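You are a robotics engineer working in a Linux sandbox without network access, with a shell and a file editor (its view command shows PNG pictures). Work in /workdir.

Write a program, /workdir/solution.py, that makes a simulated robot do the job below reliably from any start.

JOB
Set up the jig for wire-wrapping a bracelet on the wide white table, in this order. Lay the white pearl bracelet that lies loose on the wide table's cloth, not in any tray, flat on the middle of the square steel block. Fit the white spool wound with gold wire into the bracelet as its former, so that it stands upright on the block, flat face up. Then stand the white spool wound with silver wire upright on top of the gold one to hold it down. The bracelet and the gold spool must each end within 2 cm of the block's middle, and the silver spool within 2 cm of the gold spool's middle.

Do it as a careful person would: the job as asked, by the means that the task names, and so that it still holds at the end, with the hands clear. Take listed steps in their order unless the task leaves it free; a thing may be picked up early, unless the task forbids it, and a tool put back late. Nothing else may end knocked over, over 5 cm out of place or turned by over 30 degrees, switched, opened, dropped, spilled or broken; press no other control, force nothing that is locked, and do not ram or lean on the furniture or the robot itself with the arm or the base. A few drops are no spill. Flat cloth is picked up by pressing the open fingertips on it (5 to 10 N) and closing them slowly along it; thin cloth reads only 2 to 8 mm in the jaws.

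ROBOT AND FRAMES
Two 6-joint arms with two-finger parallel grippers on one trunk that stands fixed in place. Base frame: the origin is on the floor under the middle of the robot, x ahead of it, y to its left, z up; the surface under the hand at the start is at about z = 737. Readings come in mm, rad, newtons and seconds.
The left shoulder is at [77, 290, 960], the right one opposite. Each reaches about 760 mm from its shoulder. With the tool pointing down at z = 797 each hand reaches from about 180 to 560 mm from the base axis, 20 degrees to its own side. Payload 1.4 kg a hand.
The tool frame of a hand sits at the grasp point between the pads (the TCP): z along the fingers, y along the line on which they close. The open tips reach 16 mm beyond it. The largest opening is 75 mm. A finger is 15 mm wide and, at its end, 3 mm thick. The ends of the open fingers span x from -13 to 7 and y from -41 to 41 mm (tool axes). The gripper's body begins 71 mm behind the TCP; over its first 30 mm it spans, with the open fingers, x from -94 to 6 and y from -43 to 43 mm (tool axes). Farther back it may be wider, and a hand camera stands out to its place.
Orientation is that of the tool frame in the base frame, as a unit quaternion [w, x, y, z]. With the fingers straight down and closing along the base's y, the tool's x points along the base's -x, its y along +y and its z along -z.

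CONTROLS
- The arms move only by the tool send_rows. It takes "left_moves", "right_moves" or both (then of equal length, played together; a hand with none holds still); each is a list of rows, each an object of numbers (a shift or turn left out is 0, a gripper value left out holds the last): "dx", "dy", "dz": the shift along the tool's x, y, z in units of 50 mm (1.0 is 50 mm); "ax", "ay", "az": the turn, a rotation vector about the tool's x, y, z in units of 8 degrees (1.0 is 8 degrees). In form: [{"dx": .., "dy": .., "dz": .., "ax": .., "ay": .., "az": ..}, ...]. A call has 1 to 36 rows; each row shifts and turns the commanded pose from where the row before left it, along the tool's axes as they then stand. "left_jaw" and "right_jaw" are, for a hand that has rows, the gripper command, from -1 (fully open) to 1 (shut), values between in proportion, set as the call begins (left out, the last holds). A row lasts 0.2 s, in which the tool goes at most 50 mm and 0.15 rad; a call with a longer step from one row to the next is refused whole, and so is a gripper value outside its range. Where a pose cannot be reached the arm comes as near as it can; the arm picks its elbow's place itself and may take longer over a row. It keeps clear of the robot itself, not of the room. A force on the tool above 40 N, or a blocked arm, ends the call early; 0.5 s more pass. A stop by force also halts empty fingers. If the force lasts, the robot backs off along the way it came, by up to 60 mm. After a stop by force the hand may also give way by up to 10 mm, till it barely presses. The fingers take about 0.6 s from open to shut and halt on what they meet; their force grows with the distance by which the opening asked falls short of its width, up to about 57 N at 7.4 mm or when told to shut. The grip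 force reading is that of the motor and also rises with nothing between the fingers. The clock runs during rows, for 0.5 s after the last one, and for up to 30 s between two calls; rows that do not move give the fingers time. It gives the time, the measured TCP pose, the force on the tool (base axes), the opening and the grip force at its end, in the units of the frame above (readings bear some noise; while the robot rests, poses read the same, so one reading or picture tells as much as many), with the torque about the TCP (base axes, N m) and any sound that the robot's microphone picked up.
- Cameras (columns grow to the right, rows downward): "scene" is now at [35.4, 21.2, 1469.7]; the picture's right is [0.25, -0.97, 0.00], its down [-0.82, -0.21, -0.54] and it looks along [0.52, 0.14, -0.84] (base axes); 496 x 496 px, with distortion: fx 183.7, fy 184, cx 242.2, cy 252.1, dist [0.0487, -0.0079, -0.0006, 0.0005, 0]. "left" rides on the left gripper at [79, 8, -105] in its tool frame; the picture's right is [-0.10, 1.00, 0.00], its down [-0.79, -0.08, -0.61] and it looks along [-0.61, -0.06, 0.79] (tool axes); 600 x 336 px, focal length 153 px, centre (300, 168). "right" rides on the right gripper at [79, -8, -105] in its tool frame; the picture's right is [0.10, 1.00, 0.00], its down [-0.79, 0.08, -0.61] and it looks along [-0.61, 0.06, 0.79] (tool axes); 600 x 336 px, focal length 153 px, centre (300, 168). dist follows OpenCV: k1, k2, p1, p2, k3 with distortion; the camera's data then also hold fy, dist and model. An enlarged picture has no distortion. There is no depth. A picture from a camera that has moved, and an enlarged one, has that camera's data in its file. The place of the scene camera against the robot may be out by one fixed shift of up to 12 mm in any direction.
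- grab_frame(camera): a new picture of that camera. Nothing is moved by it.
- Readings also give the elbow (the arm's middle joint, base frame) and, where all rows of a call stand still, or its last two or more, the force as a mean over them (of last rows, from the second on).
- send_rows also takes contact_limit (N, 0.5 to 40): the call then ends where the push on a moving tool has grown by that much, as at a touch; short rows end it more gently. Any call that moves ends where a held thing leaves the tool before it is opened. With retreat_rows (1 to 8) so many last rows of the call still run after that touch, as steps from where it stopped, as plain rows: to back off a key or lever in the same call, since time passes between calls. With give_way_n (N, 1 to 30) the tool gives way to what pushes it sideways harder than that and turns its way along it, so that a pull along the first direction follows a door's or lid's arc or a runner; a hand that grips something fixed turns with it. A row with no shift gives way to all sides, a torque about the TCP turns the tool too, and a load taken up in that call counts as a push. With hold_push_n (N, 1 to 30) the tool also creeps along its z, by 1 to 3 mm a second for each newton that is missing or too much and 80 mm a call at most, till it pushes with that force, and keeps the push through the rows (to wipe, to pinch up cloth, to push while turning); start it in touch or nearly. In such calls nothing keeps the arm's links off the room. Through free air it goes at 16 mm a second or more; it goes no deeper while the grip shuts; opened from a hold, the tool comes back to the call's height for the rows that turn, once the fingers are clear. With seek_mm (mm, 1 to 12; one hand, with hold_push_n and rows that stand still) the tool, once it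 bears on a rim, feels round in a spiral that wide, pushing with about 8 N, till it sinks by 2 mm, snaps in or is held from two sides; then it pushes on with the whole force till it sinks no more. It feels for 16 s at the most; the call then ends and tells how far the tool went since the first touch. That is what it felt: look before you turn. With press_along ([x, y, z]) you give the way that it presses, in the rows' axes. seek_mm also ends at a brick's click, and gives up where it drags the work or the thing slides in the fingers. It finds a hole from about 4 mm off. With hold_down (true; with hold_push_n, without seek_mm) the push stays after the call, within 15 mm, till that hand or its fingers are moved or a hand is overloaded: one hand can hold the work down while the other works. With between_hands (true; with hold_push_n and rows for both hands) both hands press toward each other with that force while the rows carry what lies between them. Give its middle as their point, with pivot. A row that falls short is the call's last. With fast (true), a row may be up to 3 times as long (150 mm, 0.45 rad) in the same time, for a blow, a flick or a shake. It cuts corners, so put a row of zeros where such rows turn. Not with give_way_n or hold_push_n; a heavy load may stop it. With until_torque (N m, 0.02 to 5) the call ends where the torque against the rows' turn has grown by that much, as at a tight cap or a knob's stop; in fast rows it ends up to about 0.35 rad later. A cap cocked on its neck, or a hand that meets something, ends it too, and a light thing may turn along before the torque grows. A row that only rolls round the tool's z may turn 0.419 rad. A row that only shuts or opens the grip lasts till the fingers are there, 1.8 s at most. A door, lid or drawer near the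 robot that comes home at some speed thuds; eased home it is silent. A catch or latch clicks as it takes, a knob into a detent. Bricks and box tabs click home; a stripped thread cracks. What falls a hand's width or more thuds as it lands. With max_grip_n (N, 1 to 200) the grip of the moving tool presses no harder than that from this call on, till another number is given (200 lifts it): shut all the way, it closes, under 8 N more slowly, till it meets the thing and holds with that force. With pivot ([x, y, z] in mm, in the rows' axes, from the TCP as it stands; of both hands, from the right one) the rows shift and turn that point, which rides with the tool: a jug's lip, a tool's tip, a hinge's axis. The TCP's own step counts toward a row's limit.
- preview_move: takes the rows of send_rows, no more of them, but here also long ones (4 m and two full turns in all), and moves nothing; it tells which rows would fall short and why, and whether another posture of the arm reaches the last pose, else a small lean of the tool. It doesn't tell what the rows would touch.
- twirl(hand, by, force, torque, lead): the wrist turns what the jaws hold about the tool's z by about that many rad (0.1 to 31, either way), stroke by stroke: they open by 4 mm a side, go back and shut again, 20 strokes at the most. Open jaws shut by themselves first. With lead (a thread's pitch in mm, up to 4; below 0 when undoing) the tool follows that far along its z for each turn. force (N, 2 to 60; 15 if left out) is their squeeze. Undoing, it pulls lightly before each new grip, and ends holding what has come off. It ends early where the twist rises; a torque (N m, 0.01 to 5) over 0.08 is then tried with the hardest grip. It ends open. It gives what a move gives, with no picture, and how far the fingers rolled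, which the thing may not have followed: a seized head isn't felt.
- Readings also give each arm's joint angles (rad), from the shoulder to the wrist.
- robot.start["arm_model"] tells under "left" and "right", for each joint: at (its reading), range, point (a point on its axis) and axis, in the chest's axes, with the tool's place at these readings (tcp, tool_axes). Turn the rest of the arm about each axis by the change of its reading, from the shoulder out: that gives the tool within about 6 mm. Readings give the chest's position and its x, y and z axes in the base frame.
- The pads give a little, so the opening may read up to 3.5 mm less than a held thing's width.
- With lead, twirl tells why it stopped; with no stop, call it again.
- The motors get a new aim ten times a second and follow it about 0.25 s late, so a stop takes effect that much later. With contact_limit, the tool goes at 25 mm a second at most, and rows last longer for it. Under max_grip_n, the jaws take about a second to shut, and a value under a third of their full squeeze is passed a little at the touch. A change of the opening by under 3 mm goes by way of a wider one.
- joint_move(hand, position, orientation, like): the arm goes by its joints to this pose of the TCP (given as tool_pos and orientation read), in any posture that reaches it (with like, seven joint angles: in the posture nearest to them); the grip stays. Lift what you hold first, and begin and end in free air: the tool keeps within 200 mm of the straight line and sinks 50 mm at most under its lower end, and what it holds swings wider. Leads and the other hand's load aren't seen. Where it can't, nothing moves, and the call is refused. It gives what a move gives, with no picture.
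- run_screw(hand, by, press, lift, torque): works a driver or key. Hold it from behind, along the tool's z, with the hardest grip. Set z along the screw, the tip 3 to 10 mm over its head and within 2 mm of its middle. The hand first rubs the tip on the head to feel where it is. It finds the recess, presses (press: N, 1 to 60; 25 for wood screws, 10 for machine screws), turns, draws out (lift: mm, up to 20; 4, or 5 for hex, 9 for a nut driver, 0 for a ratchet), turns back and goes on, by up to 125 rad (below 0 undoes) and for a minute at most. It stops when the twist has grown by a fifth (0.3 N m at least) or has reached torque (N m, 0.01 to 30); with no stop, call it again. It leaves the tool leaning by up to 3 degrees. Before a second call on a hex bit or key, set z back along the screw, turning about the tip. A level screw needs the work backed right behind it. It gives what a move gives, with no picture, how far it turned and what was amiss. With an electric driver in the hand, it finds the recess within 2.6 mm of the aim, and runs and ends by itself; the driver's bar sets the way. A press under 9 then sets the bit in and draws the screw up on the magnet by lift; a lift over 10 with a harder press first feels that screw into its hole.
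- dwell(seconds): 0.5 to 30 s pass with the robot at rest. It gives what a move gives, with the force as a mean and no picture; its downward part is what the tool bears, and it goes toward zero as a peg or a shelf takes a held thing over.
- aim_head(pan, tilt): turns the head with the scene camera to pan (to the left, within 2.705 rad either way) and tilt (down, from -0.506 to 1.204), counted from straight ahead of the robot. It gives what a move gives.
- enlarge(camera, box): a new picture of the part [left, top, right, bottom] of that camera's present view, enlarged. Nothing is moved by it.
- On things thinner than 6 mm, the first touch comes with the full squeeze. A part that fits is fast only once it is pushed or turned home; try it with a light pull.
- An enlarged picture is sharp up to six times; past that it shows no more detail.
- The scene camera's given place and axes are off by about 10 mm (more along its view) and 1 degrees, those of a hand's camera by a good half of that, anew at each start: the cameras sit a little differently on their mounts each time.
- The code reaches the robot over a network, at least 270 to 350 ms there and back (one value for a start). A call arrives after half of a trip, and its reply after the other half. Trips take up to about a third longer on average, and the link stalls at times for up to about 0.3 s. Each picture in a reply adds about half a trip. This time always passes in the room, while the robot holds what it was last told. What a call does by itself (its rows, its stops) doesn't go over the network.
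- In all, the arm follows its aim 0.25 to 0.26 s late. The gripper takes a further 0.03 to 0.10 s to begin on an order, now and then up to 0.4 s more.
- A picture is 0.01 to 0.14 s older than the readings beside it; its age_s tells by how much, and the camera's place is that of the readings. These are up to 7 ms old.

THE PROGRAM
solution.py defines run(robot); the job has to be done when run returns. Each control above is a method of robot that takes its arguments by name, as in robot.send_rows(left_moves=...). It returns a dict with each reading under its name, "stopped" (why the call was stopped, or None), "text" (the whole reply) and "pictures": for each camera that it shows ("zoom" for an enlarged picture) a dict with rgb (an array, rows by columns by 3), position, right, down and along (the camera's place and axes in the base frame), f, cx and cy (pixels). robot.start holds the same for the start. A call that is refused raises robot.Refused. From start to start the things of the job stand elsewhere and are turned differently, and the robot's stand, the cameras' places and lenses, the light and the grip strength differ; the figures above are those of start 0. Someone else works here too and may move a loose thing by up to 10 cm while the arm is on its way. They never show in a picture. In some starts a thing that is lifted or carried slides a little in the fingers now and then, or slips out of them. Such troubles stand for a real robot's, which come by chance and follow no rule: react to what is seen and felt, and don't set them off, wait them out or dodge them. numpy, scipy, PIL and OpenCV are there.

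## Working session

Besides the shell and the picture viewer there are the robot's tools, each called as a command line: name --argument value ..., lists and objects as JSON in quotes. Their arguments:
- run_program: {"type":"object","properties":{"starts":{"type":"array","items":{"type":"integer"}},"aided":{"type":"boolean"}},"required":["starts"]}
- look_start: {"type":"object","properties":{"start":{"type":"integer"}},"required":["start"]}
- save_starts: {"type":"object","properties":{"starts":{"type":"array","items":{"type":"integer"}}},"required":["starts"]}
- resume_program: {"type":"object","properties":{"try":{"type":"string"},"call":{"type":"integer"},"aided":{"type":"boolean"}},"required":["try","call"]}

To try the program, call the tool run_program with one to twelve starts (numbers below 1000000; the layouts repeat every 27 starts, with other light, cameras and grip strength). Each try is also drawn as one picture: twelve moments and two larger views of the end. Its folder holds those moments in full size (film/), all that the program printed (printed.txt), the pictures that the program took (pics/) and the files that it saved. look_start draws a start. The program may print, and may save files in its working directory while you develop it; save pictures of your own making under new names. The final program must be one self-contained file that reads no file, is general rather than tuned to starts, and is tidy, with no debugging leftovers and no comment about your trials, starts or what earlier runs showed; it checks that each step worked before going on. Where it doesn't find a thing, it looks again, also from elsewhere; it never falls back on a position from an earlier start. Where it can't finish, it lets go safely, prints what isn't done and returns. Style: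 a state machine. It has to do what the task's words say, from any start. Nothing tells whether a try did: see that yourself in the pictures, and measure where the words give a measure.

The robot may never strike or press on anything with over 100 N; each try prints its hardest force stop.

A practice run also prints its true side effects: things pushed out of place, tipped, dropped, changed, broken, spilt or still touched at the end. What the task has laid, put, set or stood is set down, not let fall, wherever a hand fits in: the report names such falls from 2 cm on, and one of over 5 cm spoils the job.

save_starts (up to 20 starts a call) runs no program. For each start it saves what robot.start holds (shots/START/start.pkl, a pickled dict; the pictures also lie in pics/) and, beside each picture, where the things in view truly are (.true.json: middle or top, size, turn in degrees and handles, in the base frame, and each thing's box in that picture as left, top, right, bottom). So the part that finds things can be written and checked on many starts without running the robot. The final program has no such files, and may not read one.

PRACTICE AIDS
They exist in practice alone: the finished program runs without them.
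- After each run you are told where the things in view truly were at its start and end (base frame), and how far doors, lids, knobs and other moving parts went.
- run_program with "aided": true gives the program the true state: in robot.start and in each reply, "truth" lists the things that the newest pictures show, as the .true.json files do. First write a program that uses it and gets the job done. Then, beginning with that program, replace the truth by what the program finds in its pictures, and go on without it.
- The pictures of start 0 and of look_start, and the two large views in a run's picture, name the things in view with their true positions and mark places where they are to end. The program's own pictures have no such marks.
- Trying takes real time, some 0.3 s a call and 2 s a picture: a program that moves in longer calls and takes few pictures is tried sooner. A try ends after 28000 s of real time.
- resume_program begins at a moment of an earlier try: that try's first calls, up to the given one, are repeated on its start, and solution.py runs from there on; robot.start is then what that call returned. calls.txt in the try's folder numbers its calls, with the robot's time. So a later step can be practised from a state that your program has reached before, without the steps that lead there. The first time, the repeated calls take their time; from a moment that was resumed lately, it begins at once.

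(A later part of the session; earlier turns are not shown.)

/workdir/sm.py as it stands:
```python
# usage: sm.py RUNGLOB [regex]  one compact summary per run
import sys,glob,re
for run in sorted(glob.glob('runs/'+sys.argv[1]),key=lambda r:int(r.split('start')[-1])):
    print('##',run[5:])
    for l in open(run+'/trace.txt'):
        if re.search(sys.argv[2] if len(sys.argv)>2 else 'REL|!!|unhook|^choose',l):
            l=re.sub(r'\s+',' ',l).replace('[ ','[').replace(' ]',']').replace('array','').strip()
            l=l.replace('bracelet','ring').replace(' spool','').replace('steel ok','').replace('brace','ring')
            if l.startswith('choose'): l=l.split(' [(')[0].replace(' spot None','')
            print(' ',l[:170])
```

run_program --starts '[0,3,5,6]'

```text
start 0: the program ran to its end; ended at 397 s after 291 calls; force stops 0; side effects: none; picture: runs/015_start0/film.png
truly, at the start (base frame, mm): pearl bracelet middle [538.0, -46.0, 749.0], turned 20.0 degrees; steel bench block middle [409.0, -75.0, 755.0], turned 164.0 degrees; wire spool middle [604.0, 93.0, 758.0], turned -98.0 degrees; wire spool middle [364.0, 41.0, 758.0], turned 161.0 degrees; silicone mat middle [510.0, 311.0, 746.0], turned 7.0 degrees; lemon napkin middle [510.0, 311.0, 745.0], its own corners [[384.0, 164.0, 745.0], [629.0, 158.0, 745.0], [636.0, 458.0, 745.0], [391.0, 464.0, 745.0]], 100% lying open; silicone mat middle [500.0, -410.0, 746.0], turned -1.0 degrees; gingham napkin middle [500.0, -410.0, 745.0], its own corners [[374.0, -557.0, 745.0], [619.0, -563.0, 745.0], [626.0, -263.0, 745.0], [381.0, -257.0, 745.0]], 100% lying open
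truly, at the end (base frame, mm): pearl bracelet middle [411.0, -73.0, 769.0], turned 16.0 degrees; steel bench block middle [409.0, -75.0, 755.0], turned 164.0 degrees; wire spool middle [410.0, -73.0, 778.0], turned -119.0 degrees; wire spool middle [408.0, -76.0, 804.0], turned 140.0 degrees; silicone mat middle [500.0, -410.0, 746.0], turned -1.0 degrees; gingham napkin middle [500.0, -410.0, 745.0], its own corners [[374.0, -557.0, 745.0], [619.0, -563.0, 745.0], [626.0, -263.0, 745.0], [381.0, -257.0, 745.0]], 100% lying open; silicone mat middle [510.0, 311.0, 746.0], turned 7.0 degrees; lemon napkin middle [510.0, 311.0, 745.0], its own corners [[384.0, 164.0, 745.0], [629.0, 158.0, 745.0], [636.0, 458.0, 745.0], [391.0, 464.0, 745.0]], 100% lying open; ultraviolet torch button middle [563.0, 642.0, 838.0], slid to -0.0 (shut 0.0, open 2.0); resin bottle cap middle [507.0, -685.0, 806.0], turned -17.0 degrees; ultraviolet torch middle [563.0, 642.0, 790.0], turned 61.0 degrees; resin bottle cap middle [622.0, 603.0, 806.0], turned 39.0 degrees; small resin bottle middle [507.0, -685.0, 770.0], turned -17.0 degrees; small resin bottle middle [622.0, 603.0, 770.0], turned 39.0 degrees; ultraviolet torch button middle [564.0, -737.0, 838.0], slid to -0.0 (shut 0.0, open 2.0); stirring stick middle [681.0, -501.0, 746.0], turned 13.0 degrees
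truly, parts that move: ultraviolet torch button slides from 0 (shut) to 2 (open) mm: -0 at the start, -0 to -0 on the way, -0 at the end
descend: the right arm stopped: out of reach
descend: the gold spool is no longer where it was seen
carry: the left arm stopped: stopped in row 8 (left hand): the held thing left the tool; the commanded pose is now the measured one
lift: the right arm stopped: stopped in row 6 (right hand): the held thing left the tool; the commanded pose is now the measured one
The jig is set up.

start 3: the program ran to its end; ended at 268 s after 201 calls; force stops 0; side effects: none; picture: runs/015_start3/film.png
truly, at the start (base frame, mm): pearl bracelet middle [452.0, -118.0, 749.0], turned -126.0 degrees; steel bench block middle [586.0, 6.0, 755.0], turned 176.0 degrees; wire spool middle [461.0, 125.0, 758.0], turned 70.0 degrees; wire spool middle [411.0, 6.0, 758.0], turned -142.0 degrees; silicone mat middle [450.0, -360.0, 746.0], turned -1.0 degrees; gingham napkin middle [450.0, -360.0, 745.0], its own corners [[324.0, -507.0, 745.0], [569.0, -513.0, 745.0], [576.0, -213.0, 745.0], [331.0, -207.0, 745.0]], 100% lying open; silicone mat middle [460.0, 361.0, 746.0], turned 7.0 degrees; lemon napkin middle [460.0, 361.0, 745.0], its own corners [[334.0, 214.0, 745.0], [579.0, 208.0, 745.0], [586.0, 508.0, 745.0], [341.0, 514.0, 745.0]], 100% lying open; stirring stick middle [647.0, 163.0, 746.0], turned 25.0 degrees; stirring stick middle [662.0, 170.0, 746.0], turned 25.0 degrees
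truly, at the end (base frame, mm): pearl bracelet middle [586.0, 7.0, 769.0], turned -118.0 degrees; steel bench block middle [586.0, 6.0, 755.0], turned 177.0 degrees; wire spool middle [586.0, 8.0, 778.0], turned 77.0 degrees; wire spool middle [588.0, 7.0, 804.0], turned -132.0 degrees; silicone mat middle [460.0, 361.0, 746.0], turned 7.0 degrees; lemon napkin middle [460.0, 361.0, 745.0], its own corners [[334.0, 214.0, 745.0], [579.0, 208.0, 745.0], [586.0, 508.0, 745.0], [341.0, 514.0, 745.0]], 100% lying open; silicone mat middle [450.0, -360.0, 746.0], turned -1.0 degrees; gingham napkin middle [450.0, -360.0, 745.0], its own corners [[324.0, -507.0, 745.0], [569.0, -513.0, 745.0], [576.0, -213.0, 745.0], [331.0, -207.0, 745.0]], 100% lying open; resin bottle cap middle [457.0, -635.0, 806.0], turned -17.0 degrees; small resin bottle middle [457.0, -635.0, 770.0], turned -17.0 degrees; ultraviolet torch button middle [514.0, -687.0, 838.0], slid to -0.0 (shut 0.0, open 2.0); ultraviolet torch button middle [513.0, 692.0, 838.0], slid to -0.0 (shut 0.0, open 2.0); resin bottle cap middle [572.0, 653.0, 806.0], turned 39.0 degrees; stirring stick middle [631.0, -451.0, 746.0], turned 13.0 degrees; ultraviolet torch middle [514.0, -687.0, 790.0], turned 48.0 degrees; necklace cord middle [411.0, -706.0, 746.0]
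truly, parts that move: ultraviolet torch button slides from 0 (shut) to 2 (open) mm: -0 at the start, -0 to -0 on the way, -0 at the end
descend: the gold spool is no longer where it was seen
The jig is set up.

start 5: the program ran to its end; ended at 1215 s after 867 calls; force stops 0; side effects: none; picture: runs/015_start5/film.png
truly, at the start (base frame, mm): pearl bracelet middle [391.0, 2.0, 749.0], turned 66.0 degrees; steel bench block middle [525.0, 60.0, 755.0], turned -4.0 degrees; wire spool middle [623.0, 51.0, 758.0], turned 77.0 degrees; wire spool middle [406.0, 133.0, 758.0], turned 91.0 degrees; resin bottle cap middle [507.0, -585.0, 806.0], turned -17.0 degrees; silicone mat middle [500.0, -310.0, 746.0], turned -1.0 degrees; gingham napkin middle [500.0, -310.0, 745.0], its own corners [[374.0, -457.0, 745.0], [619.0, -463.0, 745.0], [626.0, -163.0, 745.0], [381.0, -157.0, 745.0]], 100% lying open; small resin bottle middle [507.0, -585.0, 770.0], turned -17.0 degrees; necklace cord middle [461.0, -656.0, 746.0]; ultraviolet torch middle [564.0, -637.0, 790.0], turned 48.0 degrees; silicone mat middle [510.0, 411.0, 746.0], turned 7.0 degrees; lemon napkin middle [510.0, 411.0, 745.0], its own corners [[384.0, 264.0, 745.0], [629.0, 258.0, 745.0], [636.0, 558.0, 745.0], [391.0, 564.0, 745.0]], 100% lying open
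truly, at the end (base frame, mm): pearl bracelet middle [518.0, 67.0, 769.0], turned 64.0 degrees; steel bench block middle [525.0, 60.0, 755.0], turned -4.0 degrees; wire spool middle [518.0, 68.0, 778.0], turned 78.0 degrees; wire spool middle [515.0, 68.0, 804.0], turned 89.0 degrees; silicone mat middle [510.0, 411.0, 746.0], turned 7.0 degrees; lemon napkin middle [510.0, 411.0, 745.0], its own corners [[384.0, 264.0, 745.0], [629.0, 258.0, 745.0], [636.0, 558.0, 745.0], [391.0, 564.0, 745.0]], 100% lying open; silicone mat middle [500.0, -310.0, 746.0], turned -1.0 degrees; gingham napkin middle [500.0, -310.0, 745.0], its own corners [[374.0, -457.0, 745.0], [619.0, -463.0, 745.0], [626.0, -163.0, 745.0], [381.0, -157.0, 745.0]], 100% lying open; resin bottle cap middle [507.0, -585.0, 806.0], turned -17.0 degrees; small resin bottle middle [507.0, -585.0, 770.0], turned -17.0 degrees; necklace cord middle [461.0, -656.0, 746.0]; ultraviolet torch middle [564.0, -637.0, 790.0], turned 48.0 degrees; stirring stick middle [681.0, -401.0, 746.0], turned 13.0 degrees; stirring stick middle [697.0, -398.0, 746.0], turned 13.0 degrees; ultraviolet torch button middle [563.0, 742.0, 838.0], slid to -0.0 (shut 0.0, open 2.0)
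truly, parts that move: ultraviolet torch button slides from 0 (shut) to 2 (open) mm: -0 at the start, -0 to -0 on the way, -0 at the end
inspect: the gold spool is not as it should be
inspect: the bracelet is not as it should be
put_aside: the left arm stopped: stopped in row 8 (left hand): the held thing left the tool; the commanded pose is now the measured one
inspect: the bracelet is not as it should be
grasp: the fingers missed the gold spool
carry: the left arm stopped: stopped in row 1 (left hand): the held thing left the tool; the commanded pose is now the measured one
carry: the left arm stopped: stopped in row 6 (left hand): the held thing left the tool; the commanded pose is now the measured one
recover: the left arm stopped: stopped in row 1 (left hand): the held thing left the tool; the commanded pose is now the measured one
The jig is set up.

start 6: the program ran to its end; ended at 296 s after 217 calls; force stops 0; side effects: none; picture: runs/015_start6/film.png
truly, at the start (base frame, mm): pearl bracelet middle [410.0, -130.0, 749.0], turned -59.0 degrees; steel bench block middle [559.0, -50.0, 755.0], turned 169.0 degrees; wire spool middle [625.0, 118.0, 758.0], turned -82.0 degrees; wire spool middle [436.0, 153.0, 758.0], turned 56.0 degrees; silicone mat middle [500.0, -360.0, 746.0], turned -1.0 degrees; gingham napkin middle [500.0, -360.0, 745.0], its own corners [[374.0, -507.0, 745.0], [619.0, -513.0, 745.0], [626.0, -213.0, 745.0], [381.0, -207.0, 745.0]], 100% lying open; silicone mat middle [510.0, 361.0, 746.0], turned 7.0 degrees; lemon napkin middle [510.0, 361.0, 745.0], its own corners [[384.0, 214.0, 745.0], [629.0, 208.0, 745.0], [636.0, 508.0, 745.0], [391.0, 514.0, 745.0]], 100% lying open
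truly, at the end (base frame, mm): pearl bracelet middle [553.0, -50.0, 769.0], turned -54.0 degrees; steel bench block middle [559.0, -50.0, 755.0], turned 169.0 degrees; wire spool middle [553.0, -50.0, 778.0], turned -101.0 degrees; wire spool middle [552.0, -52.0, 804.0], turned 32.0 degrees; silicone mat middle [500.0, -360.0, 746.0], turned -1.0 degrees; gingham napkin middle [500.0, -360.0, 745.0], its own corners [[374.0, -507.0, 745.0], [619.0, -513.0, 745.0], [626.0, -213.0, 745.0], [381.0, -207.0, 745.0]], 100% lying open; silicone mat middle [510.0, 361.0, 746.0], turned 7.0 degrees; lemon napkin middle [510.0, 361.0, 745.0], its own corners [[384.0, 214.0, 745.0], [629.0, 208.0, 745.0], [636.0, 508.0, 745.0], [391.0, 514.0, 745.0]], 100% lying open; resin bottle cap middle [507.0, -635.0, 806.0], turned -17.0 degrees; small resin bottle middle [507.0, -635.0, 770.0], turned -17.0 degrees; ultraviolet torch button middle [564.0, -687.0, 838.0], slid to -0.0 (shut 0.0, open 2.0); ultraviolet torch button middle [563.0, 692.0, 838.0], slid to -0.0 (shut 0.0, open 2.0); necklace cord middle [461.0, -706.0, 746.0]; ultraviolet torch middle [564.0, -687.0, 790.0], turned 48.0 degrees; ultraviolet torch middle [563.0, 692.0, 790.0], turned 61.0 degrees; resin bottle cap middle [622.0, 653.0, 806.0], turned 39.0 degrees
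truly, parts that move: ultraviolet torch button slides from 0 (shut) to 2 (open) mm: -0 at the start, -0 to -0 on the way, -0 at the end
descend: the right arm stopped: out of reach
The jig is set up.
```

```bash
cd /workdir; cp -r src bak/src_015; python3 sm.py '015_*' 'REL|!!|unhook|^choose'; python3 sm.py '015_*' 'scene' | awk '{printf "%s; ", $0} END {print ""}' | sed 's/  */ /g; s/scene //g' | cut -c1-2600
```

```text
## 015_start0
  choose ring right tilt -4 swing -90 -33.0
  !! descend: the right arm stopped: out of reach
  choose ring right tilt -4 swing -90 -33.0
  REL ring [-5. -6. -0.] 0.1  65 Br0.59 Bl0.85
  choose gold left tilt 26 swing 0 0.0
  !! descend: the gold is no longer where it was seen
  choose gold left tilt 12 swing 0 0.0
  !! carry: the left arm stopped: stopped in row 8 (left hand): the held thing left the tool; the commanded pose is now the measured one
  REL ring [-5.7 -6.4 -0.6] 0.8  114 Br0.58 Bl0.74
  choose gold left tilt 12 swing 0 0.0
  == unhook gold
  REL gold [0.8 0.8 -1.6] 1.0 ring [0.5 -1.7 -0.8] 1.3  201 Sp0.57 Br0.53 Bl0.74
  choose silver right tilt 12 swing 0 0.0
  !! lift: the right arm stopped: stopped in row 6 (right hand): the held thing left the tool; the commanded pose is now the measured one
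  REL gold [-0.2 -1.3 -1.6] 0.7 ring [2.1 -0.6 0.5] 1.9  235 Sp0.62 Br0.67 Bl0.58
  choose silver right tilt 12 swing 0 0.0
  REL silve [0.9 3.7 -0.5] 0.8 ring [-1.4 0.6 5.9] 4.1  288 Sp0.63 Br0.66 Bl0.59
  REL silve [0.8 3.7 -0.5] 0.6 ring [1.7 1.1 2.1] 1.9  290 Sp0.66 Br0.67 Bl0.63
  !! The jig is set up.
## 015_start3
  choose ring left tilt 30 swing -25 -33.0
  REL ring [0.4 -4.7 2.] 0.4  62 Br0.52 Bl0.70
  choose gold left tilt 24 swing 0 0.0
  !! descend: the gold is no longer where it was seen
  choose gold left tilt 24 swing 0 0.0
  REL gold [-0.4 1.7 -2.5] 0.3 ring [2.4 2.7 2.8] 0.6  145 Sp0.53 Br0.52 Bl0.62
  choose silver left tilt 32 swing 0 0.0
  REL silve [-0.9 3.9 -2.2] 1.4 ring [2.6 2.7 3.2] 0.8  199 Sp0.52 Br0.53 Bl0.59
  !! The jig is set up.
## 015_start5
  choose ring left tilt -4 swing -75 -33.0
  REL ring [8.8 -1.3 3.6] 0.6  60 Br0.46 Bl0.72
  choose gold left tilt 30 swing 0 0.0
  == unhook gold
  == unhook gold
  REL gold [-0.1 -2.9 4.5] 11.4 ring [-11. 6. 0.5] 1.0  180 Sp0.59 Br0.63 Bl0.64
  REL gold [0.3 -2.7 4.8] 11.9 ring [-10.9 5.9 0.4] 1.1  182 Sp0.55 Br0.66 Bl0.66
  !! inspect: the gold is not as it should be
  choose gold left tilt 12 swing 0 0.0
  == unhook gold
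  == unhook gold
  == unhook gold
  REL gold [0.5 -2.3 4.9] 15.6 ring [19.4 38.1 1.7] 0.5  308 Sp0.52 Br0.61 Bl0.72
  REL gold [0.3 -2.3 4.8] 15.4 ring [-38.4 19.7 2.4] 0.6  310 Sp0.54 Br0.59 Bl0.70
  !! inspect: the ring is not as it should be
  choose gold left tilt 12 swing 0 0.0 spot [411.1 -45. 745.]
  !! put_aside: the left arm stopped: stopped in row 8 (left hand): the held thing left the tool; the commanded pose is now the measured one
  choose gold left tilt 12 swing 0 0.0 spot [411.1 -45. 745.]
  choose ring left tilt -4 swing -75 -33.0
  REL ring [5.7 -0.5 3.3] 0.9  439 Br0.46 Bl0.72
  choose gold left tilt 12 swing 0 0.0
  == unhook gold
  == unhook gold
  REL gold [-0.2 -1.3 3.] 8.6 ring [-13.4 8.2 -1.2] 1.8  556 Sp0.58 Br0.59 Bl0.61
  REL gold [0.1 -1.8 2.7] 9.0 ring [-14. 11. 0.8] 0.6  558 Sp0.60 Br0.58 Bl0.66
  !! inspect: the ring is not as it should be
  choose gold left tilt 12 swing 0 0.0 spot [411.1 -45. 745.]
  choose ring left tilt -4 swing -75 -33.0
  REL ring [4.4 2.1 3.5] 0.5  655 Br0.45 Bl0.73
  choose gold left tilt 12 swing 0 0.0
  !! grasp: the fingers missed the gold
  REL ring [5. -0.4 -1.] 1.1  683 Br0.63 Bl0.74
  choose gold left tilt 12 swing 0 0.0
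  !! carry: the left arm stopped: stopped in row 1 (left hand): the held thing left the tool; the commanded pose is now the measured one
  REL ring [-0.1 -4.9 -0.7] 1.0  721 Br0.65 Bl0.76
  choose gold left tilt 12 swing 0 0.0
  !! carry: the left arm stopped: stopped in row 6 (left hand): the held thing left the tool; the commanded pose is now the measured one
  !! recover: the left arm stopped: stopped in row 1 (left hand): the held thing left the tool; the commanded pose is now the measured one
  REL ring [5.7 0.5 -0.8] 1.1  758 Br0.35 Bl0.69
  choose gold left tilt 14 swing 0 0.0
  REL gold [0.1 -0.9 -1.7] 0.3 ring [-9.6 8. 2.1] 0.7  813 Sp0.58 Br0.59 Bl0.61
  choose silver left tilt 12 swing 0 0.0
  REL silve [-1.2 3.2 -1.] 0.6 ring [-7.7 8.1 1.3] 0.8  865 Sp0.68 Br0.58 Bl0.61
  !! The jig is set up.
## 015_start6
  choose ring right tilt -6 swing -106 -33.0
  !! descend: the right arm stopped: out of reach
  choose ring right tilt -6 swing 106 33.0
  REL ring [-2. -0.1 -0.8] 1.4  66 Br0.48 Bl0.74
  choose gold left tilt 28 swing 0 0.0
  == unhook gold
  REL gold [-0.5 2. -1.8] 0.7 ring [-3.4 4.9 -0.9] 1.2  156 Sp0.61 Br0.47 Bl0.58
  choose silver right tilt 28 swing 0 0.0
  REL silve [1.2 -1.4 -1.3] 1.2 ring [-3.3 9. 3.7] 1.2  215 Sp0.54 Br0.63 Bl0.59
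  !! The jig is set up.
## 015_start0; steel block [406.5 -72.6] q 0.64 other 0.24; ring [539.3 -45.] q 0.50 other 0.08; gold [608.9 96.3] q 0.45 other 0.33; silver [362.4 44.9] q 0.49 other 0.56; steel block [406.5 -72.6] q 0.64 other 0.23; ring [539.3 -45.] q 0.50 other 0.08; gold [608.9 96.3] q 0.45 other 0.33; silver [362.4 44.9] q 0.50 other 0.56; gold [608.9 96.3] q 0.45 other 0.33; silver [362.4 44.9] q 0.50 other 0.56; gold [543.4 92.7] q 0.45 other 0.33; silver [362.4 44.9] q 0.50 other 0.53; silver [362.4 44.9] q 0.50 other 0.51; silver [362.4 44.9] q 0.50 other 0.31; ## 015_start3; steel block [592.6 11.2] q 0.78 other 0.25; ring [459.3 -112.7] q 0.43 other 0.06; gold [465.9 130.2] q 0.28 other 0.21; silver [417.5 11.2] q 0.31 other 0.34; gold [465.9 130.2] q 0.28 other 0.21; silver [417.5 11.2] q 0.31 other 0.34; gold [564.5 118.5] q 0.26 other 0.21; silver [417.5 11.2] q 0.31 other 0.36; silver [417.5 11.2] q 0.31 other 0.50; ## 015_start5; steel block [501.9 55.7] q 0.58 other 0.26; ring [370.4 -0.7] q 0.36 other 0.07; gold [599. 46.6] q 0.26 other 0.18; silver [386.9 129.2] q 0.33 other 0.35; gold [598.9 46.7] q 0.25 other 0.18; silver [386.9 129.2] q 0.33 other 0.35; silver [386.9 129.2] q 0.33 other 0.25; steel block [501.3 55.7] q 0.45 other 0.23; silver [386.9 129.2] q 0.33 other 0.29; steel block [500.6 55.7] q 0.45 other 0.33; silver [386.9 129.2] q 0.33 other 0.45; steel block [501.6 55.7] q 0.54 other 0.25; gold [389.3 -35.5] q 0.26 other 0.18; silver [386.9 129.2] q 0.33 other 0.29; gold [389.3 -35.5] q 0.26 other 0.18; silver [386.9 129.2] q 0.33 other 0.29; steel block [501.7 55.7] q 0.57 other 0.23; silver [386.9 129.2] q 0.33 other 0.34; steel block [501.5 55.9] q 0.54 other 0.25; gold [389.1 -36.4] q 0.26 other 0.18; silver [386.9 129.2] q 0.33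 other 0.30; gold [389.1 -36.4] q 0.26 other 0.18; silver [386.9 129.2] q 0.33 other 0.30; silver [386.9 129.2] q 0.33 other 0.30; silver [386.9 129.1] q 0.33 other 0.31; silver [386.9 129.2] q 0.33 other 0.51; silver [386.9 129.2] q 0.33 other 0.57; ## 015_start6; steel block [566.4 -55.4] q 0.64 other 0.24; ring [415.2 -134.7] q 0.50 other 0.08; gold [632.5 114.6] q 0.34 other 0.23; silver [441.9 150.2] q 0.39 other 0.46; steel block [566.4 -53.9] q 0.62 other 0.24; ring [415.2 -134.7] q 0.50 other 0.09; gold [632.5 114.6] q 0.33 other 0.23; silver [441.9 150.2] q 0.40 other 0.45; gold [632.5 114.7] q 0.34 other 0.23; silver [441.9 150.2] q 0.40 other 0.45; silver [441.9 150.2] q 0.40 other 0.38; 
```

```bash
cd /workdir; ls; wc -l src/*.py; cat build.sh; cat sm.py
```

```text
bak
build.sh
core.py
dbg.py
fing.py
fing2.py
kin0.py
kin1.py
kin2.py
kin3.py
kin4.py
kin5.py
kin6.py
lib0.py
mo.py
mont.py
pics
plot.py
probe1.py
runs
shots
show.py
sm.py
solution.py
src
start0
t1.py
t2.py
t3.py
t4.py
t5.py
t6.py
t_dims.py
t_hand.py
t_mount.py
t_scene.py
t_tilt.py
tab.py
tr.py
v
view1.py
view2.py
   85 src/a_head.py
  205 src/b_shapes.py
  238 src/c_vision.py
  201 src/d_hand.py
  188 src/e_plan.py
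  477 src/f_job.py
   88 src/z_dev.py
 1482 total
#!/bin/bash
cd /workdir; cat src/[a-f]_*.py > core.py
if [ "$1" = final ]; then cp core.py solution.py; else cat core.py src/z_dev.py > solution.py; fi
# usage: sm.py RUNGLOB [regex]  one compact summary per run
import sys,glob,re
for run in sorted(glob.glob('runs/'+sys.argv[1]),key=lambda r:int(r.split('start')[-1])):
    print('##',run[5:])
    for l in open(run+'/trace.txt'):
        if re.search(sys.argv[2] if len(sys.argv)>2 else 'REL|!!|unhook|^choose',l):
            l=re.sub(r'\s+',' ',l).replace('[ ','[').replace(' ]',']').replace('array','').strip()
            l=l.replace('bracelet','ring').replace(' spool','').replace('steel ok','').replace('brace','ring')
            if l.startswith('choose'): l=l.split(' [(')[0].replace(' spot None','')
            print(' ',l[:170])
```

```bash
cd /workdir; cat src/a_head.py src/b_shapes.py
```

```text
"""Sets up the wire-wrapping jig: bracelet on the block, gold spool in it, silver spool on top.

The scene camera tells roughly where the things are. Each hand then measures them with its own
camera, by fitting their outlines to the edges in enlarged pictures, and steers the held thing
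onto its seat by what it sees of both. Lengths are in mm and angles in rad.
"""
from collections import namedtuple
from contextlib import suppress
from copy import copy

import cv2
import numpy as np
from scipy.spatial.transform import Rotation

UP = np.array([0.0, 0.0, 1.0])
TABLE_Z = 745.0


# ---------------------------------------------------------------- geometry

def turn(vector):
    """The rotation matrix of a rotation vector."""
    return Rotation.from_rotvec(vector).as_matrix()


def turn_vector(matrix):
    return Rotation.from_matrix(matrix).as_rotvec()


def unit(v):
    return v / np.maximum(np.linalg.norm(v, axis=-1, keepdims=True), 1e-9)


def flat(v):
    return v * np.array([1.0, 1.0, 0.0])


def length(v):
    return float(np.linalg.norm(v))


def tipping(a, b):
    """The shortest rotation vector that takes direction a to direction b."""
    axis = np.cross(a, b)
    return unit(axis) * np.arctan2(length(axis), a @ b)


def angle(a, b):
    return length(tipping(a, b))


class Pose:
    """A place p and an orientation R."""

    def __init__(self, p, R=None):
        self.p = np.array(p, float)
        self.R = np.eye(3) if R is None else R

    def __matmul__(self, other):
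        return Pose(self.outward(other.p), self.R @ other.R)

    def inverse(self):
        return Pose(-self.p @ self.R, self.R.T)

    def outward(self, points):
        return points @ self.R.T + self.p

    def inward(self, points):
        return (points - self.p) @ self.R

    def shifted(self, by):
        return Pose(self.p + by, self.R)

    def with_axis(self, axis):
        return self.turned(tipping(self.axis, axis), self.p)

    def turned(self, vector, about):
        R = turn(vector)
        return Pose(about + R @ (self.p - about), R @ self.R)

    @property
    def axis(self):
        return self.R[:, 2]


# ---------------------------------------------------------------- shapes
# A shape's origin is the middle of its underside. Its outline is a set of edge samples: a point,
# a tangent that keeps the inside on the viewer's left, the picture channel in which the edge
# shows, and whether that channel rises (+1) or falls (-1) outward (0: either way).

LIGHT, GOLD = 0, 1
Outline = namedtuple("Outline", "points tangents channel sign")


def samples(points, tangents, channel, sign):
    count = len(points)
    return Outline(points, tangents, np.full(count, channel), np.full(count, sign))


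def joined(parts):
    return Outline(*(np.concatenate(column) for column in zip(*parts)))


def chosen(outline, keep):
    return Outline(*(column[keep] for column in outline))


def circle(radius, z, count, start=0.0, span=2 * np.pi):
    """Points and tangents of a level arc."""
    angles = start + span * (np.arange(count) + 0.5) / count
    cos, sin = np.cos(angles), np.sin(angles)
    return np.c_[radius * cos, radius * sin, np.full(count, z)], np.c_[-sin, cos, 0 * cos]


def line(a, b, count):
    a, b = np.array(a, float), np.array(b, float)
    share = (np.arange(count)[:, None] + 0.5) / count
    return a + share * (b - a), np.tile(unit(b - a), (count, 1))


def behind_cylinder(points, eye, radius, low, high):
    """Which points an upright cylinder round the z axis hides from the eye."""
    ray = unit(eye - points)
    rise = np.where(np.abs(ray[:, 2]) < 1e-6, 1e-6, ray[:, 2])
    ends = np.sort([(low - points[:, 2]) / rise, (high - points[:, 2]) / rise], axis=0)
    first = np.maximum(ends[0], 0.0)
    nearest = -np.sum(flat(points) * ray, axis=1) / (np.sum(flat(ray) ** 2, axis=1) + 1e-9)
    inside = points + ray * np.clip(nearest, first, np.maximum(first, ends[1]))[:, None]
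    return (ends[1] > first) & (np.linalg.norm(flat(inside), axis=1) < radius)


class Round:
    """A shape that is round as seen from above."""

    def spans(self, points, margin):
        return np.linalg.norm(flat(points), axis=1) < self.radius + margin


class Bracelet(Round):
    """A ring of 26 beads, every fifth one golden."""

    height, radius, string, bead = 8.0, 37.0, 33.2, 3.7
    face = height / 2
    turns = np.radians(np.arange(0, 360, 5))
    least_quality, swell = 0.2, 0.3
    beads = circle(string, face, 26)[0]
    golden = np.arange(26) % 5 == 0

    def hides(self, points, eye, margin=0.0):
        ray = unit(eye - points)
        to_bead = self.beads[None] - points[:, None]
        ahead = np.einsum("pbk,pk->pb", to_bead, ray)
        aside = np.sum(to_bead ** 2, axis=2) - ahead ** 2
        return np.any((ahead > 0) & (aside < (self.bead + margin) ** 2), axis=1)

    def outline(self, eye, coarse):
        rim, along = circle(self.bead, 0.0, 14)
        parts = []
        for middle, golden in zip(self.beads, self.golden):
            if golden or not coarse:
                toward = unit(eye - middle)
                right = unit(np.cross(UP, toward))
                axes = np.array([right, np.cross(toward, right), toward])
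                parts.append(samples(middle + rim @ axes, along @ axes, GOLD if golden else LIGHT, -1))
        outline = joined(parts)
        lifted = outline.points + 0.5 * unit(eye - outline.points)
        return chosen(outline, ~self.hides(lifted, eye))

    def score(self, plan, yaw):
        beads = self.beads @ turn(UP * yaw).T
        plain = np.vstack([beads[~self.golden], circle(20, 0, 6)[0], circle(46, 0, 10)[0]])
        return plan.mean("gold", beads[self.golden]) - 1.5 * plan.mean("gold", plain)


class Spool(Round):
    """Two white flanges with wire between them and a dark hole down the middle."""

    height, radius, flange, wire, hole = 26.0, 27.9, 2.2, 24.5, 4.6
    face = height
    turns = [0.0]
    least_quality, swell = 0.25, 0.01

    def __init__(self, golden):
        self.golden = golden

    def hides(self, points, eye, margin=0.0):
        return (behind_cylinder(points, eye, self.wire + margin, 0.0, self.height)
                | behind_cylinder(points, eye, self.radius + margin, -margin, self.flange)
                | behind_cylinder(points, eye, self.radius + margin,
                                  self.height - self.flange, self.height + margin))

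    def near_arc(self, eye, radius, z, count):
        half = np.arccos(min(radius / max(length(flat(eye)), 1e-6), 0.9))
        return circle(radius, z, count, np.arctan2(eye[1], eye[0]) - half, 2 * half)

    def outline(self, eye, coarse):
        under_top = self.height - self.flange
        away = np.arctan2(-eye[1], -eye[0])
        wire_edge = (GOLD, -1) if self.golden else (LIGHT, 0)
        foot = self.near_arc(eye, self.wire, self.flange, 30)
        left, right = flat(self.near_arc(eye, self.wire, 0.0, 200)[0][[0, -1]])
        below_top = self.near_arc(eye, self.radius, under_top, 30)
        parts = [samples(*circle(self.hole, self.height, 24), LIGHT, 1),
                 samples(*circle(self.radius, self.height, 36, away - 1.7, 3.4), LIGHT, 0),
                 samples(*below_top, *((GOLD, 1) if self.golden else (LIGHT, -1))),
                 samples(*foot, *wire_edge),
                 samples(*line(left + UP * under_top, left + UP * self.flange, 12), *wire_edge),
                 samples(*line(right + UP * self.flange, right + UP * under_top, 12), *wire_edge)]
        if not coarse:
            parts.append(samples(*self.near_arc(eye, self.radius, 0.0, 30), LIGHT, -1))
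        outline = joined(parts)
        lifted = outline.points + 0.3 * unit(eye - outline.points)
        return chosen(outline, ~self.hides(lifted, eye, -0.1))

    def band(self, eye):
        """Points on the part of the wire that faces the eye and is not hidden."""
        points = np.vstack([self.near_arc(eye, self.wire, z, 12)[0][2:-2] for z in (5, 8, 11, 14)])
        return points[~self.hides(points + 4 * unit(eye - points), eye)]

    def score(self, plan, yaw):
        face = np.vstack([circle(11, 0, 12)[0], circle(19, 0, 16)[0]])
        depth = plan.mean("light", face) - plan.mean("light", circle(2, 0, 4)[0])
        return (0.5 * np.minimum(depth, 1.2) + 0.6 * plan.edges(*circle(self.radius, 0, 48))
                - plan.mean("colour", face) - plan.mean("rough", face))


class Block:
    """The square steel block."""

    height, radius, half = 20.0, 71.0, 49.6
    face = height
    turns = np.radians(np.arange(0, 90, 5))
    least_quality, swell = 0.4, 0.01
    corners = half * np.array([[1, -1, 0], [1, 1, 0], [-1, 1, 0], [-1, -1, 0]], float)

    def spans(self, points, margin):
        return np.abs(flat(points)).max(axis=1) < self.half + margin

    def sides(self):
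        return zip(self.corners, np.roll(self.corners, -1, axis=0))

    def outline(self, eye, coarse):
        top = UP * (self.height - 0.4)
        facing = [eye @ unit(a + b) > self.half + 5 for a, b in self.sides()]
        parts = []
        for i, (a, b) in enumerate(self.sides()):
            parts.append(samples(*line(a + top, b + top, 24), LIGHT, 0))
            if facing[i] and not coarse:
                parts.append(samples(*line(a, b, 12), LIGHT, 0))
            if facing[i] != facing[i - 1]:
                parts.append(samples(*line(a, a + top, 5), LIGHT, 0))
        return joined(parts)

    def score(self, plan, yaw):
        R = turn(UP * yaw)
        sides = [plan.edges(*line(R @ a, R @ b, 16)) for a, b in self.sides()]
        face = np.vstack([circle(42, 0, 12)[0], circle(56, 0, 12)[0]])
        return (np.mean(sides, axis=0) + np.min(sides, axis=0)) / 2 - plan.mean("colour", face)


class Fingers:
    """The two fingers at some opening, in the tool frame."""

    swell = 0.01
    # One finger as seen from the hand's camera; y is counted from its gripping face.
    contour = np.array([[-80, 4, -60], [-3.8, 0, 16.5], [7, 0, 16], [7.6, 2, 15.2],
                        [10, 6.2, -14.2], [10.9, 24.9, -60], [5, 40, -75]])

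    def __init__(self, opening):
        one = self.contour + [0, opening / 2, 0]
        self.both = [one, (one * [1, -1, 1])[::-1]]

    def outline(self, eye, coarse):
        parts = []
        for contour in self.both:
            for a, b in zip(contour, contour[1:]):
                points, tangents = line(a, b, int(length(b - a) / 2) + 4)
                parts.append(chosen(samples(points, -tangents, LIGHT, 1), points[:, 2] > -12))
        return joined(parts)

    def bulk(self):
        """Points on the fingers, the gripper's body and its camera, and the room that each needs."""
        edges = [line(a, b, 8)[0] for contour in self.both for a, b in zip(contour, contour[1:])]
        body = [line([x, -55, -71], [x, 55, -71], 8)[0] for x in (-94, -44, 6)]
        camera = [line([79 + x, -20, z - 105], [79 + x, 20, z - 105], 3)[0]
                  for x, z in ((16, 0), (0, 16), (12, -16))]
        points = np.vstack(edges + body + camera)
        return points, np.clip(0.25 * (8 - points[:, 2]), -2.0, 8.0)
```

```bash
cd /workdir; cat src/c_vision.py
```

```text
# ---------------------------------------------------------------- vision

Fit = namedtuple("Fit", "pose quality seen")


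def blurred(image, sigma):
    return cv2.GaussianBlur(image, (0, 0), sigma)


def sampled(image, pixels):
    """The image's values at pixel places given as rows by columns by 2."""
    return cv2.remap(image, pixels.astype(np.float32), None, cv2.INTER_LINEAR,
                     borderMode=cv2.BORDER_REPLICATE)


def camera_pose(picture):
    axes = np.array([picture["right"], picture["down"], picture["along"]]).T
    return Pose(picture["position"], Rotation.from_matrix(axes).as_matrix())


def box_round(picture, camera, point, radius):
    """The part of a camera's plain picture that shows a ball of this radius round a point."""
    size = np.array(picture["rgb"].shape[1::-1], float)
    local = camera.inward(point)
    depth = max(local[2], 40.0)
    middle = np.array([picture["cx"], picture["cy"]]) + picture["f"] * local[:2] / depth
    half = size / 2 * np.clip(2 * picture["f"] * radius / depth / size[1], 1 / 6, 0.9)
    middle = np.clip(middle, half, size - half)
    return [int(round(v)) for v in np.r_[middle - half, middle + half]]


class View:
    """One picture without distortion, with its camera and the channels used for fitting."""

    def __init__(self, picture):
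        self.camera = camera_pose(picture)
        self.f = picture["f"]
        self.middle = np.array([picture["cx"], picture["cy"]])
        rgb = blurred(picture["rgb"].astype(np.float32), 0.8)
        grey = rgb.mean(axis=2)
        tint = np.ptp(rgb, axis=2) / (grey + 1)
        white = (tint <= np.quantile(tint, 0.6)) & (grey >= np.quantile(grey, 0.3))
        if white.any():
            cast = np.median(rgb[white], axis=0) + 1
            rgb *= cast.mean() / cast
        red, blue = rgb[..., 0], rgb[..., 2]
        self.light = np.log(grey + 15)
        self.gold = np.clip((red - blue) / (red + blue + 25) / 0.4, 0, 1)
        self.colour = np.clip(np.ptp(rgb, axis=2) / (grey + 25) / 0.5 - 0.2, 0, 1)
        self.blind = np.ones(grey.shape, np.uint8)
        self.blind[3:-3, 3:-3] = 0

    def project(self, points):
        local = self.camera.inward(points)
        return self.middle + self.f * local[..., :2] / np.maximum(local[..., 2:], 1.0)

    def scale(self, point):
        """Pixels to the mm at a point."""
        return self.f / max(self.camera.inward(point)[2], 30.0)

    def blank(self, polygon, margin):
        """Leaves out the part of the picture that a polygon in space covers."""
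        corners = [np.round(self.project(polygon)).astype(np.int32)]
        cv2.fillPoly(self.blind, corners, 1)
        cv2.polylines(self.blind, corners, True, 1, int(2 * margin * self.scale(polygon[2])) + 1)

    def blank_thing(self, shape, pose):
        rims = pose.outward(np.vstack([circle(shape.radius, z, 24)[0] for z in (0, shape.height)]))
        hull = cv2.convexHull(self.project(rims).astype(np.float32), returnPoints=False)
        self.blank(rims[hull.ravel()], 0.8)

    def shows(self, pixels):
        rows, columns = self.blind.shape
        x, y = np.clip(np.round(pixels), 0, [columns - 1, rows - 1]).astype(int).T
        return self.blind[y, x] == 0

    def wire_matches(self, spool, pose):
        """Whether the wire of a spool at this pose is in sight and of that spool's colour."""
        pixels = self.project(pose.outward(spool.band(pose.inward(self.camera.p))))
        pixels = pixels[self.shows(pixels)]
        return len(pixels) > 3 and (np.median(sampled(self.gold, pixels[None])) > 0.35) == spool.golden

    def edges_near(self, pixels, normals, outline, reach, grain):
        """How far along each normal the best edge lies (pixels), and how clear it is (0 to 1)."""
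        step = grain / 2
        offsets = step * np.arange(-np.ceil(reach / step) - 2, np.ceil(reach / step) + 3)
        across = pixels[:, None] + offsets[None, :, None] * normals[:, None]
        aside = grain * normals[:, None, ::-1] * [1, -1]
        light, gold = (sum(sampled(image, across + k * aside) for k in (-1, 0, 1)) / 3
                       for image in (self.light, self.gold))
        profile = np.where(outline.channel[:, None] == GOLD, 0.4 * gold, light)
        slope = profile[:, 2:] - profile[:, :-2]
        sign = outline.sign[:, None]
        slope = np.where(sign == 0, np.abs(slope), sign * slope)
        before, here, after = slope[:, :-2], slope[:, 1:-1], slope[:, 2:]
        offsets = offsets[2:-2]
        clear = np.where((here >= before) & (here > after) & (here > 0),
                         here / (np.abs(here) + 0.03), 0.0)
        best = np.argmax(clear * np.exp(-0.7 * (offsets / reach) ** 2), axis=1)
        at = np.arange(len(best)), best
        bend = np.minimum(before[at] - 2 * here[at] + after[at], -1e-6)
        return offsets[best] + step * np.clip((before[at] - after[at]) / (2 * bend), -1, 1), clear[at]


class Plan:
    """A picture redrawn as seen from straight above a level plane."""

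    cell = 1.5

    def __init__(self, view, middle, extent):
        x, y = (np.arange(-half, half, self.cell) for half in np.broadcast_to(extent, 2))
        self.places = middle + np.stack([*np.meshgrid(x, y), np.zeros((len(y), len(x)))], axis=-1)
        pixels = view.project(self.places)
        self.shown = view.shows(pixels.reshape(-1, 2)).reshape(pixels.shape[:2])
        soften = max(0.3, 0.3 * self.cell * view.scale(middle))
        light, gold, colour = (sampled(blurred(image, soften), pixels)
                               for image in (view.light, view.gold, view.colour))
        dy, dx = np.gradient(light)
        steep = dx * dx + dy * dy
        weight = self.shown / (steep + 0.02 ** 2)
        maps = {"light": light, "gold": blurred(gold * self.shown, 0.7), "colour": colour,
                "rough": steep / (steep + 0.1 ** 2) * self.shown,
                "straight": 1.5 * blurred((dx * dx - dy * dy) * weight, 1.2),
                "slanted": 1.5 * blurred(2 * dx * dy * weight, 1.2)}
        self.border = int(75 / self.cell)
        self.maps = {name: np.pad(image.astype(np.float32), self.border, mode="edge")
                     for name, image in maps.items()}

    def mean(self, name, offsets, weights=None):
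        """For each place, the mean of a map over the points at these offsets from it."""
        rows, columns = self.shown.shape
        total = np.zeros((rows, columns), np.float32)
        cells = np.round(offsets[:, :2] / self.cell).astype(int) + self.border
        for i, (x, y) in enumerate(cells):
            part = self.maps[name][y:y + rows, x:x + columns]
            total += part if weights is None else np.float32(weights[i]) * part
        return total / len(cells)

    def edges(self, offsets, tangents):
        """For each place, how well the edges at these offsets follow the tangents."""
        x, y = tangents[:, 0], tangents[:, 1]
        return self.mean("straight", offsets, y * y - x * x) - self.mean("slanted", offsets, 2 * x * y)


def candidates(view, shape, around, extent, axis, depths, count=4):
    """The likeliest poses of a shape with this axis within extent of a place, best first."""
    frame = Pose(around + UP * shape.height / 2 - axis * shape.height / 2, turn(tipping(UP, axis)))
    view = copy(view)
    view.camera = frame.inverse() @ view.camera
    found = []
    for depth in depths if unit(view.camera.p - UP * shape.face)[2] > 0.1 else ():
        middle = view.camera.p + depth * (UP * shape.face - view.camera.p)
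        plan = Plan(view, middle, np.add(extent, shape.radius))
        scores = np.array([shape.score(plan, yaw) for yaw in shape.turns])
        best = scores.max(axis=0)
        peaks = best >= cv2.dilate(best, np.ones((15, 15)))
        peaks &= np.all(np.abs(plan.places - middle)[..., :2] <= extent, axis=-1) & (best > 0.05)
        for y, x in sorted(np.argwhere(peaks), key=lambda at: -best[tuple(at)])[:count]:
            yaw = shape.turns[scores[:, y, x].argmax()]
            found.append((best[y, x], Pose(plan.places[y, x] - UP * shape.face, turn(UP * yaw))))
    return [frame @ pose for _, pose in sorted(found, key=lambda pair: -pair[0])[:count]]


def fit(view, shape, guess, spread=20.0, lean=0.05, covers=(), reaches=(6, 4, 2.5, 1.5, 1, 0.8, 0.8)):
    """Moves a guessed pose till the shape's outline lies on the picture's edges.

    spread and lean tell how far the place and the axis may be off; covers are other things, as
    (shape, pose), that may hide parts of it. The quality is the share of the outline in sight that
    has found a clear edge, and seen is the share that is in sight.
    """
    pose, eye, swell = guess, view.camera.p, np.zeros(2)
    firmness = 1 / np.r_[np.broadcast_to(spread, 3), np.broadcast_to(lean, 3), shape.swell, shape.swell]
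    if np.ndim(lean) == 0:
        firmness[5] = 1.0
    for reach in reaches:
        scale = view.scale(pose.p)
        grain = max(1.0, 0.3 * scale)
        outline = shape.outline(pose.inward(eye), reach > 2)
        points = pose.outward(outline.points)
        keep = view.shows(view.project(points))
        for other, place in covers:
            keep &= ~other.hides(place.inward(points), place.inward(eye), 0.7)
        if keep.sum() < 12:
            return Fit(guess, 0.0, 0.0)
        outline, points = chosen(outline, keep), points[keep]
        pixels = view.project(points)
        along = unit(view.project(points + 0.1 * outline.tangents @ pose.R.T) - pixels)
        normals = along[:, ::-1] * [-1, 1]
        local = view.camera.inward(points)
        swelling = np.eye(2)[outline.channel] * view.f / local[:, 2:]
        pixels += normals * (swelling @ swell)[:, None]
        reach = max(reach * scale, 1.5)
        gaps, clear = view.edges_near(pixels, normals, outline, reach, grain)

        slant = -np.sum(normals * local[:, :2], axis=1) / local[:, 2]
        pull = (np.c_[normals, slant] * view.f / local[:, 2:]) @ view.camera.R.T
        effect = np.c_[pull, np.cross(points - pose.p, pull), swelling]
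        strayed = np.r_[pose.p - guess.p, turn_vector(pose.R @ guess.R.T), swell]
        noise, left = reach / 3, gaps
        for loosened in (3, 2, 1, 1):
            weights = clear ** 2 / (1 + (left / (loosened * noise)) ** 2) ** 2
            weights *= 60 / len(gaps) / noise ** 2
            step = np.linalg.solve(effect.T @ (weights[:, None] * effect) + np.diag(firmness ** 2),
                                   effect.T @ (weights * gaps) - firmness ** 2 * strayed)
            left = gaps - effect @ step
        pose, swell = Pose(pose.p + step[:3], turn(step[3:6]) @ pose.R), swell + step[6:]
    quality = np.mean(clear * np.exp(-(left / max(0.4 * scale, 0.7)) ** 2))
    return Fit(pose, float(quality), float(keep.mean()))


def is_clear(view, shape, found):
    if found.quality < shape.least_quality or found.seen < 0.3:
        return False
    return not isinstance(shape, Spool) or view.wire_matches(shape, found.pose)


def best_of(fits):
    return max(filter(None, fits), key=lambda found: found.quality, default=None)


def find(view, shape, around, extent, axes, depths=(1.0,), spread=15.0, lean=0.05, covers=()):
    """The best clear fit of a shape within extent of a place, about one of these axes, or None."""
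    fits = [fit(view, shape, guess, spread, lean, covers)
            for axis in axes for guess in candidates(view, shape, around, extent, axis, depths)]
    return best_of(found for found in fits if is_clear(view, shape, found))


def refit(view, shape, guess, spread, lean, covers=()):
    """The clear fit of a shape that is about where it is guessed to be, or None."""
    found = fit(view, shape, guess, spread, lean, covers)
    return found if is_clear(view, shape, found) else None


def leaning(by, count):
    """Axes that lean by an angle, all round the upright."""
    return [turn(by * along) @ UP for along in circle(1.0, 0.0, count)[1]]
```

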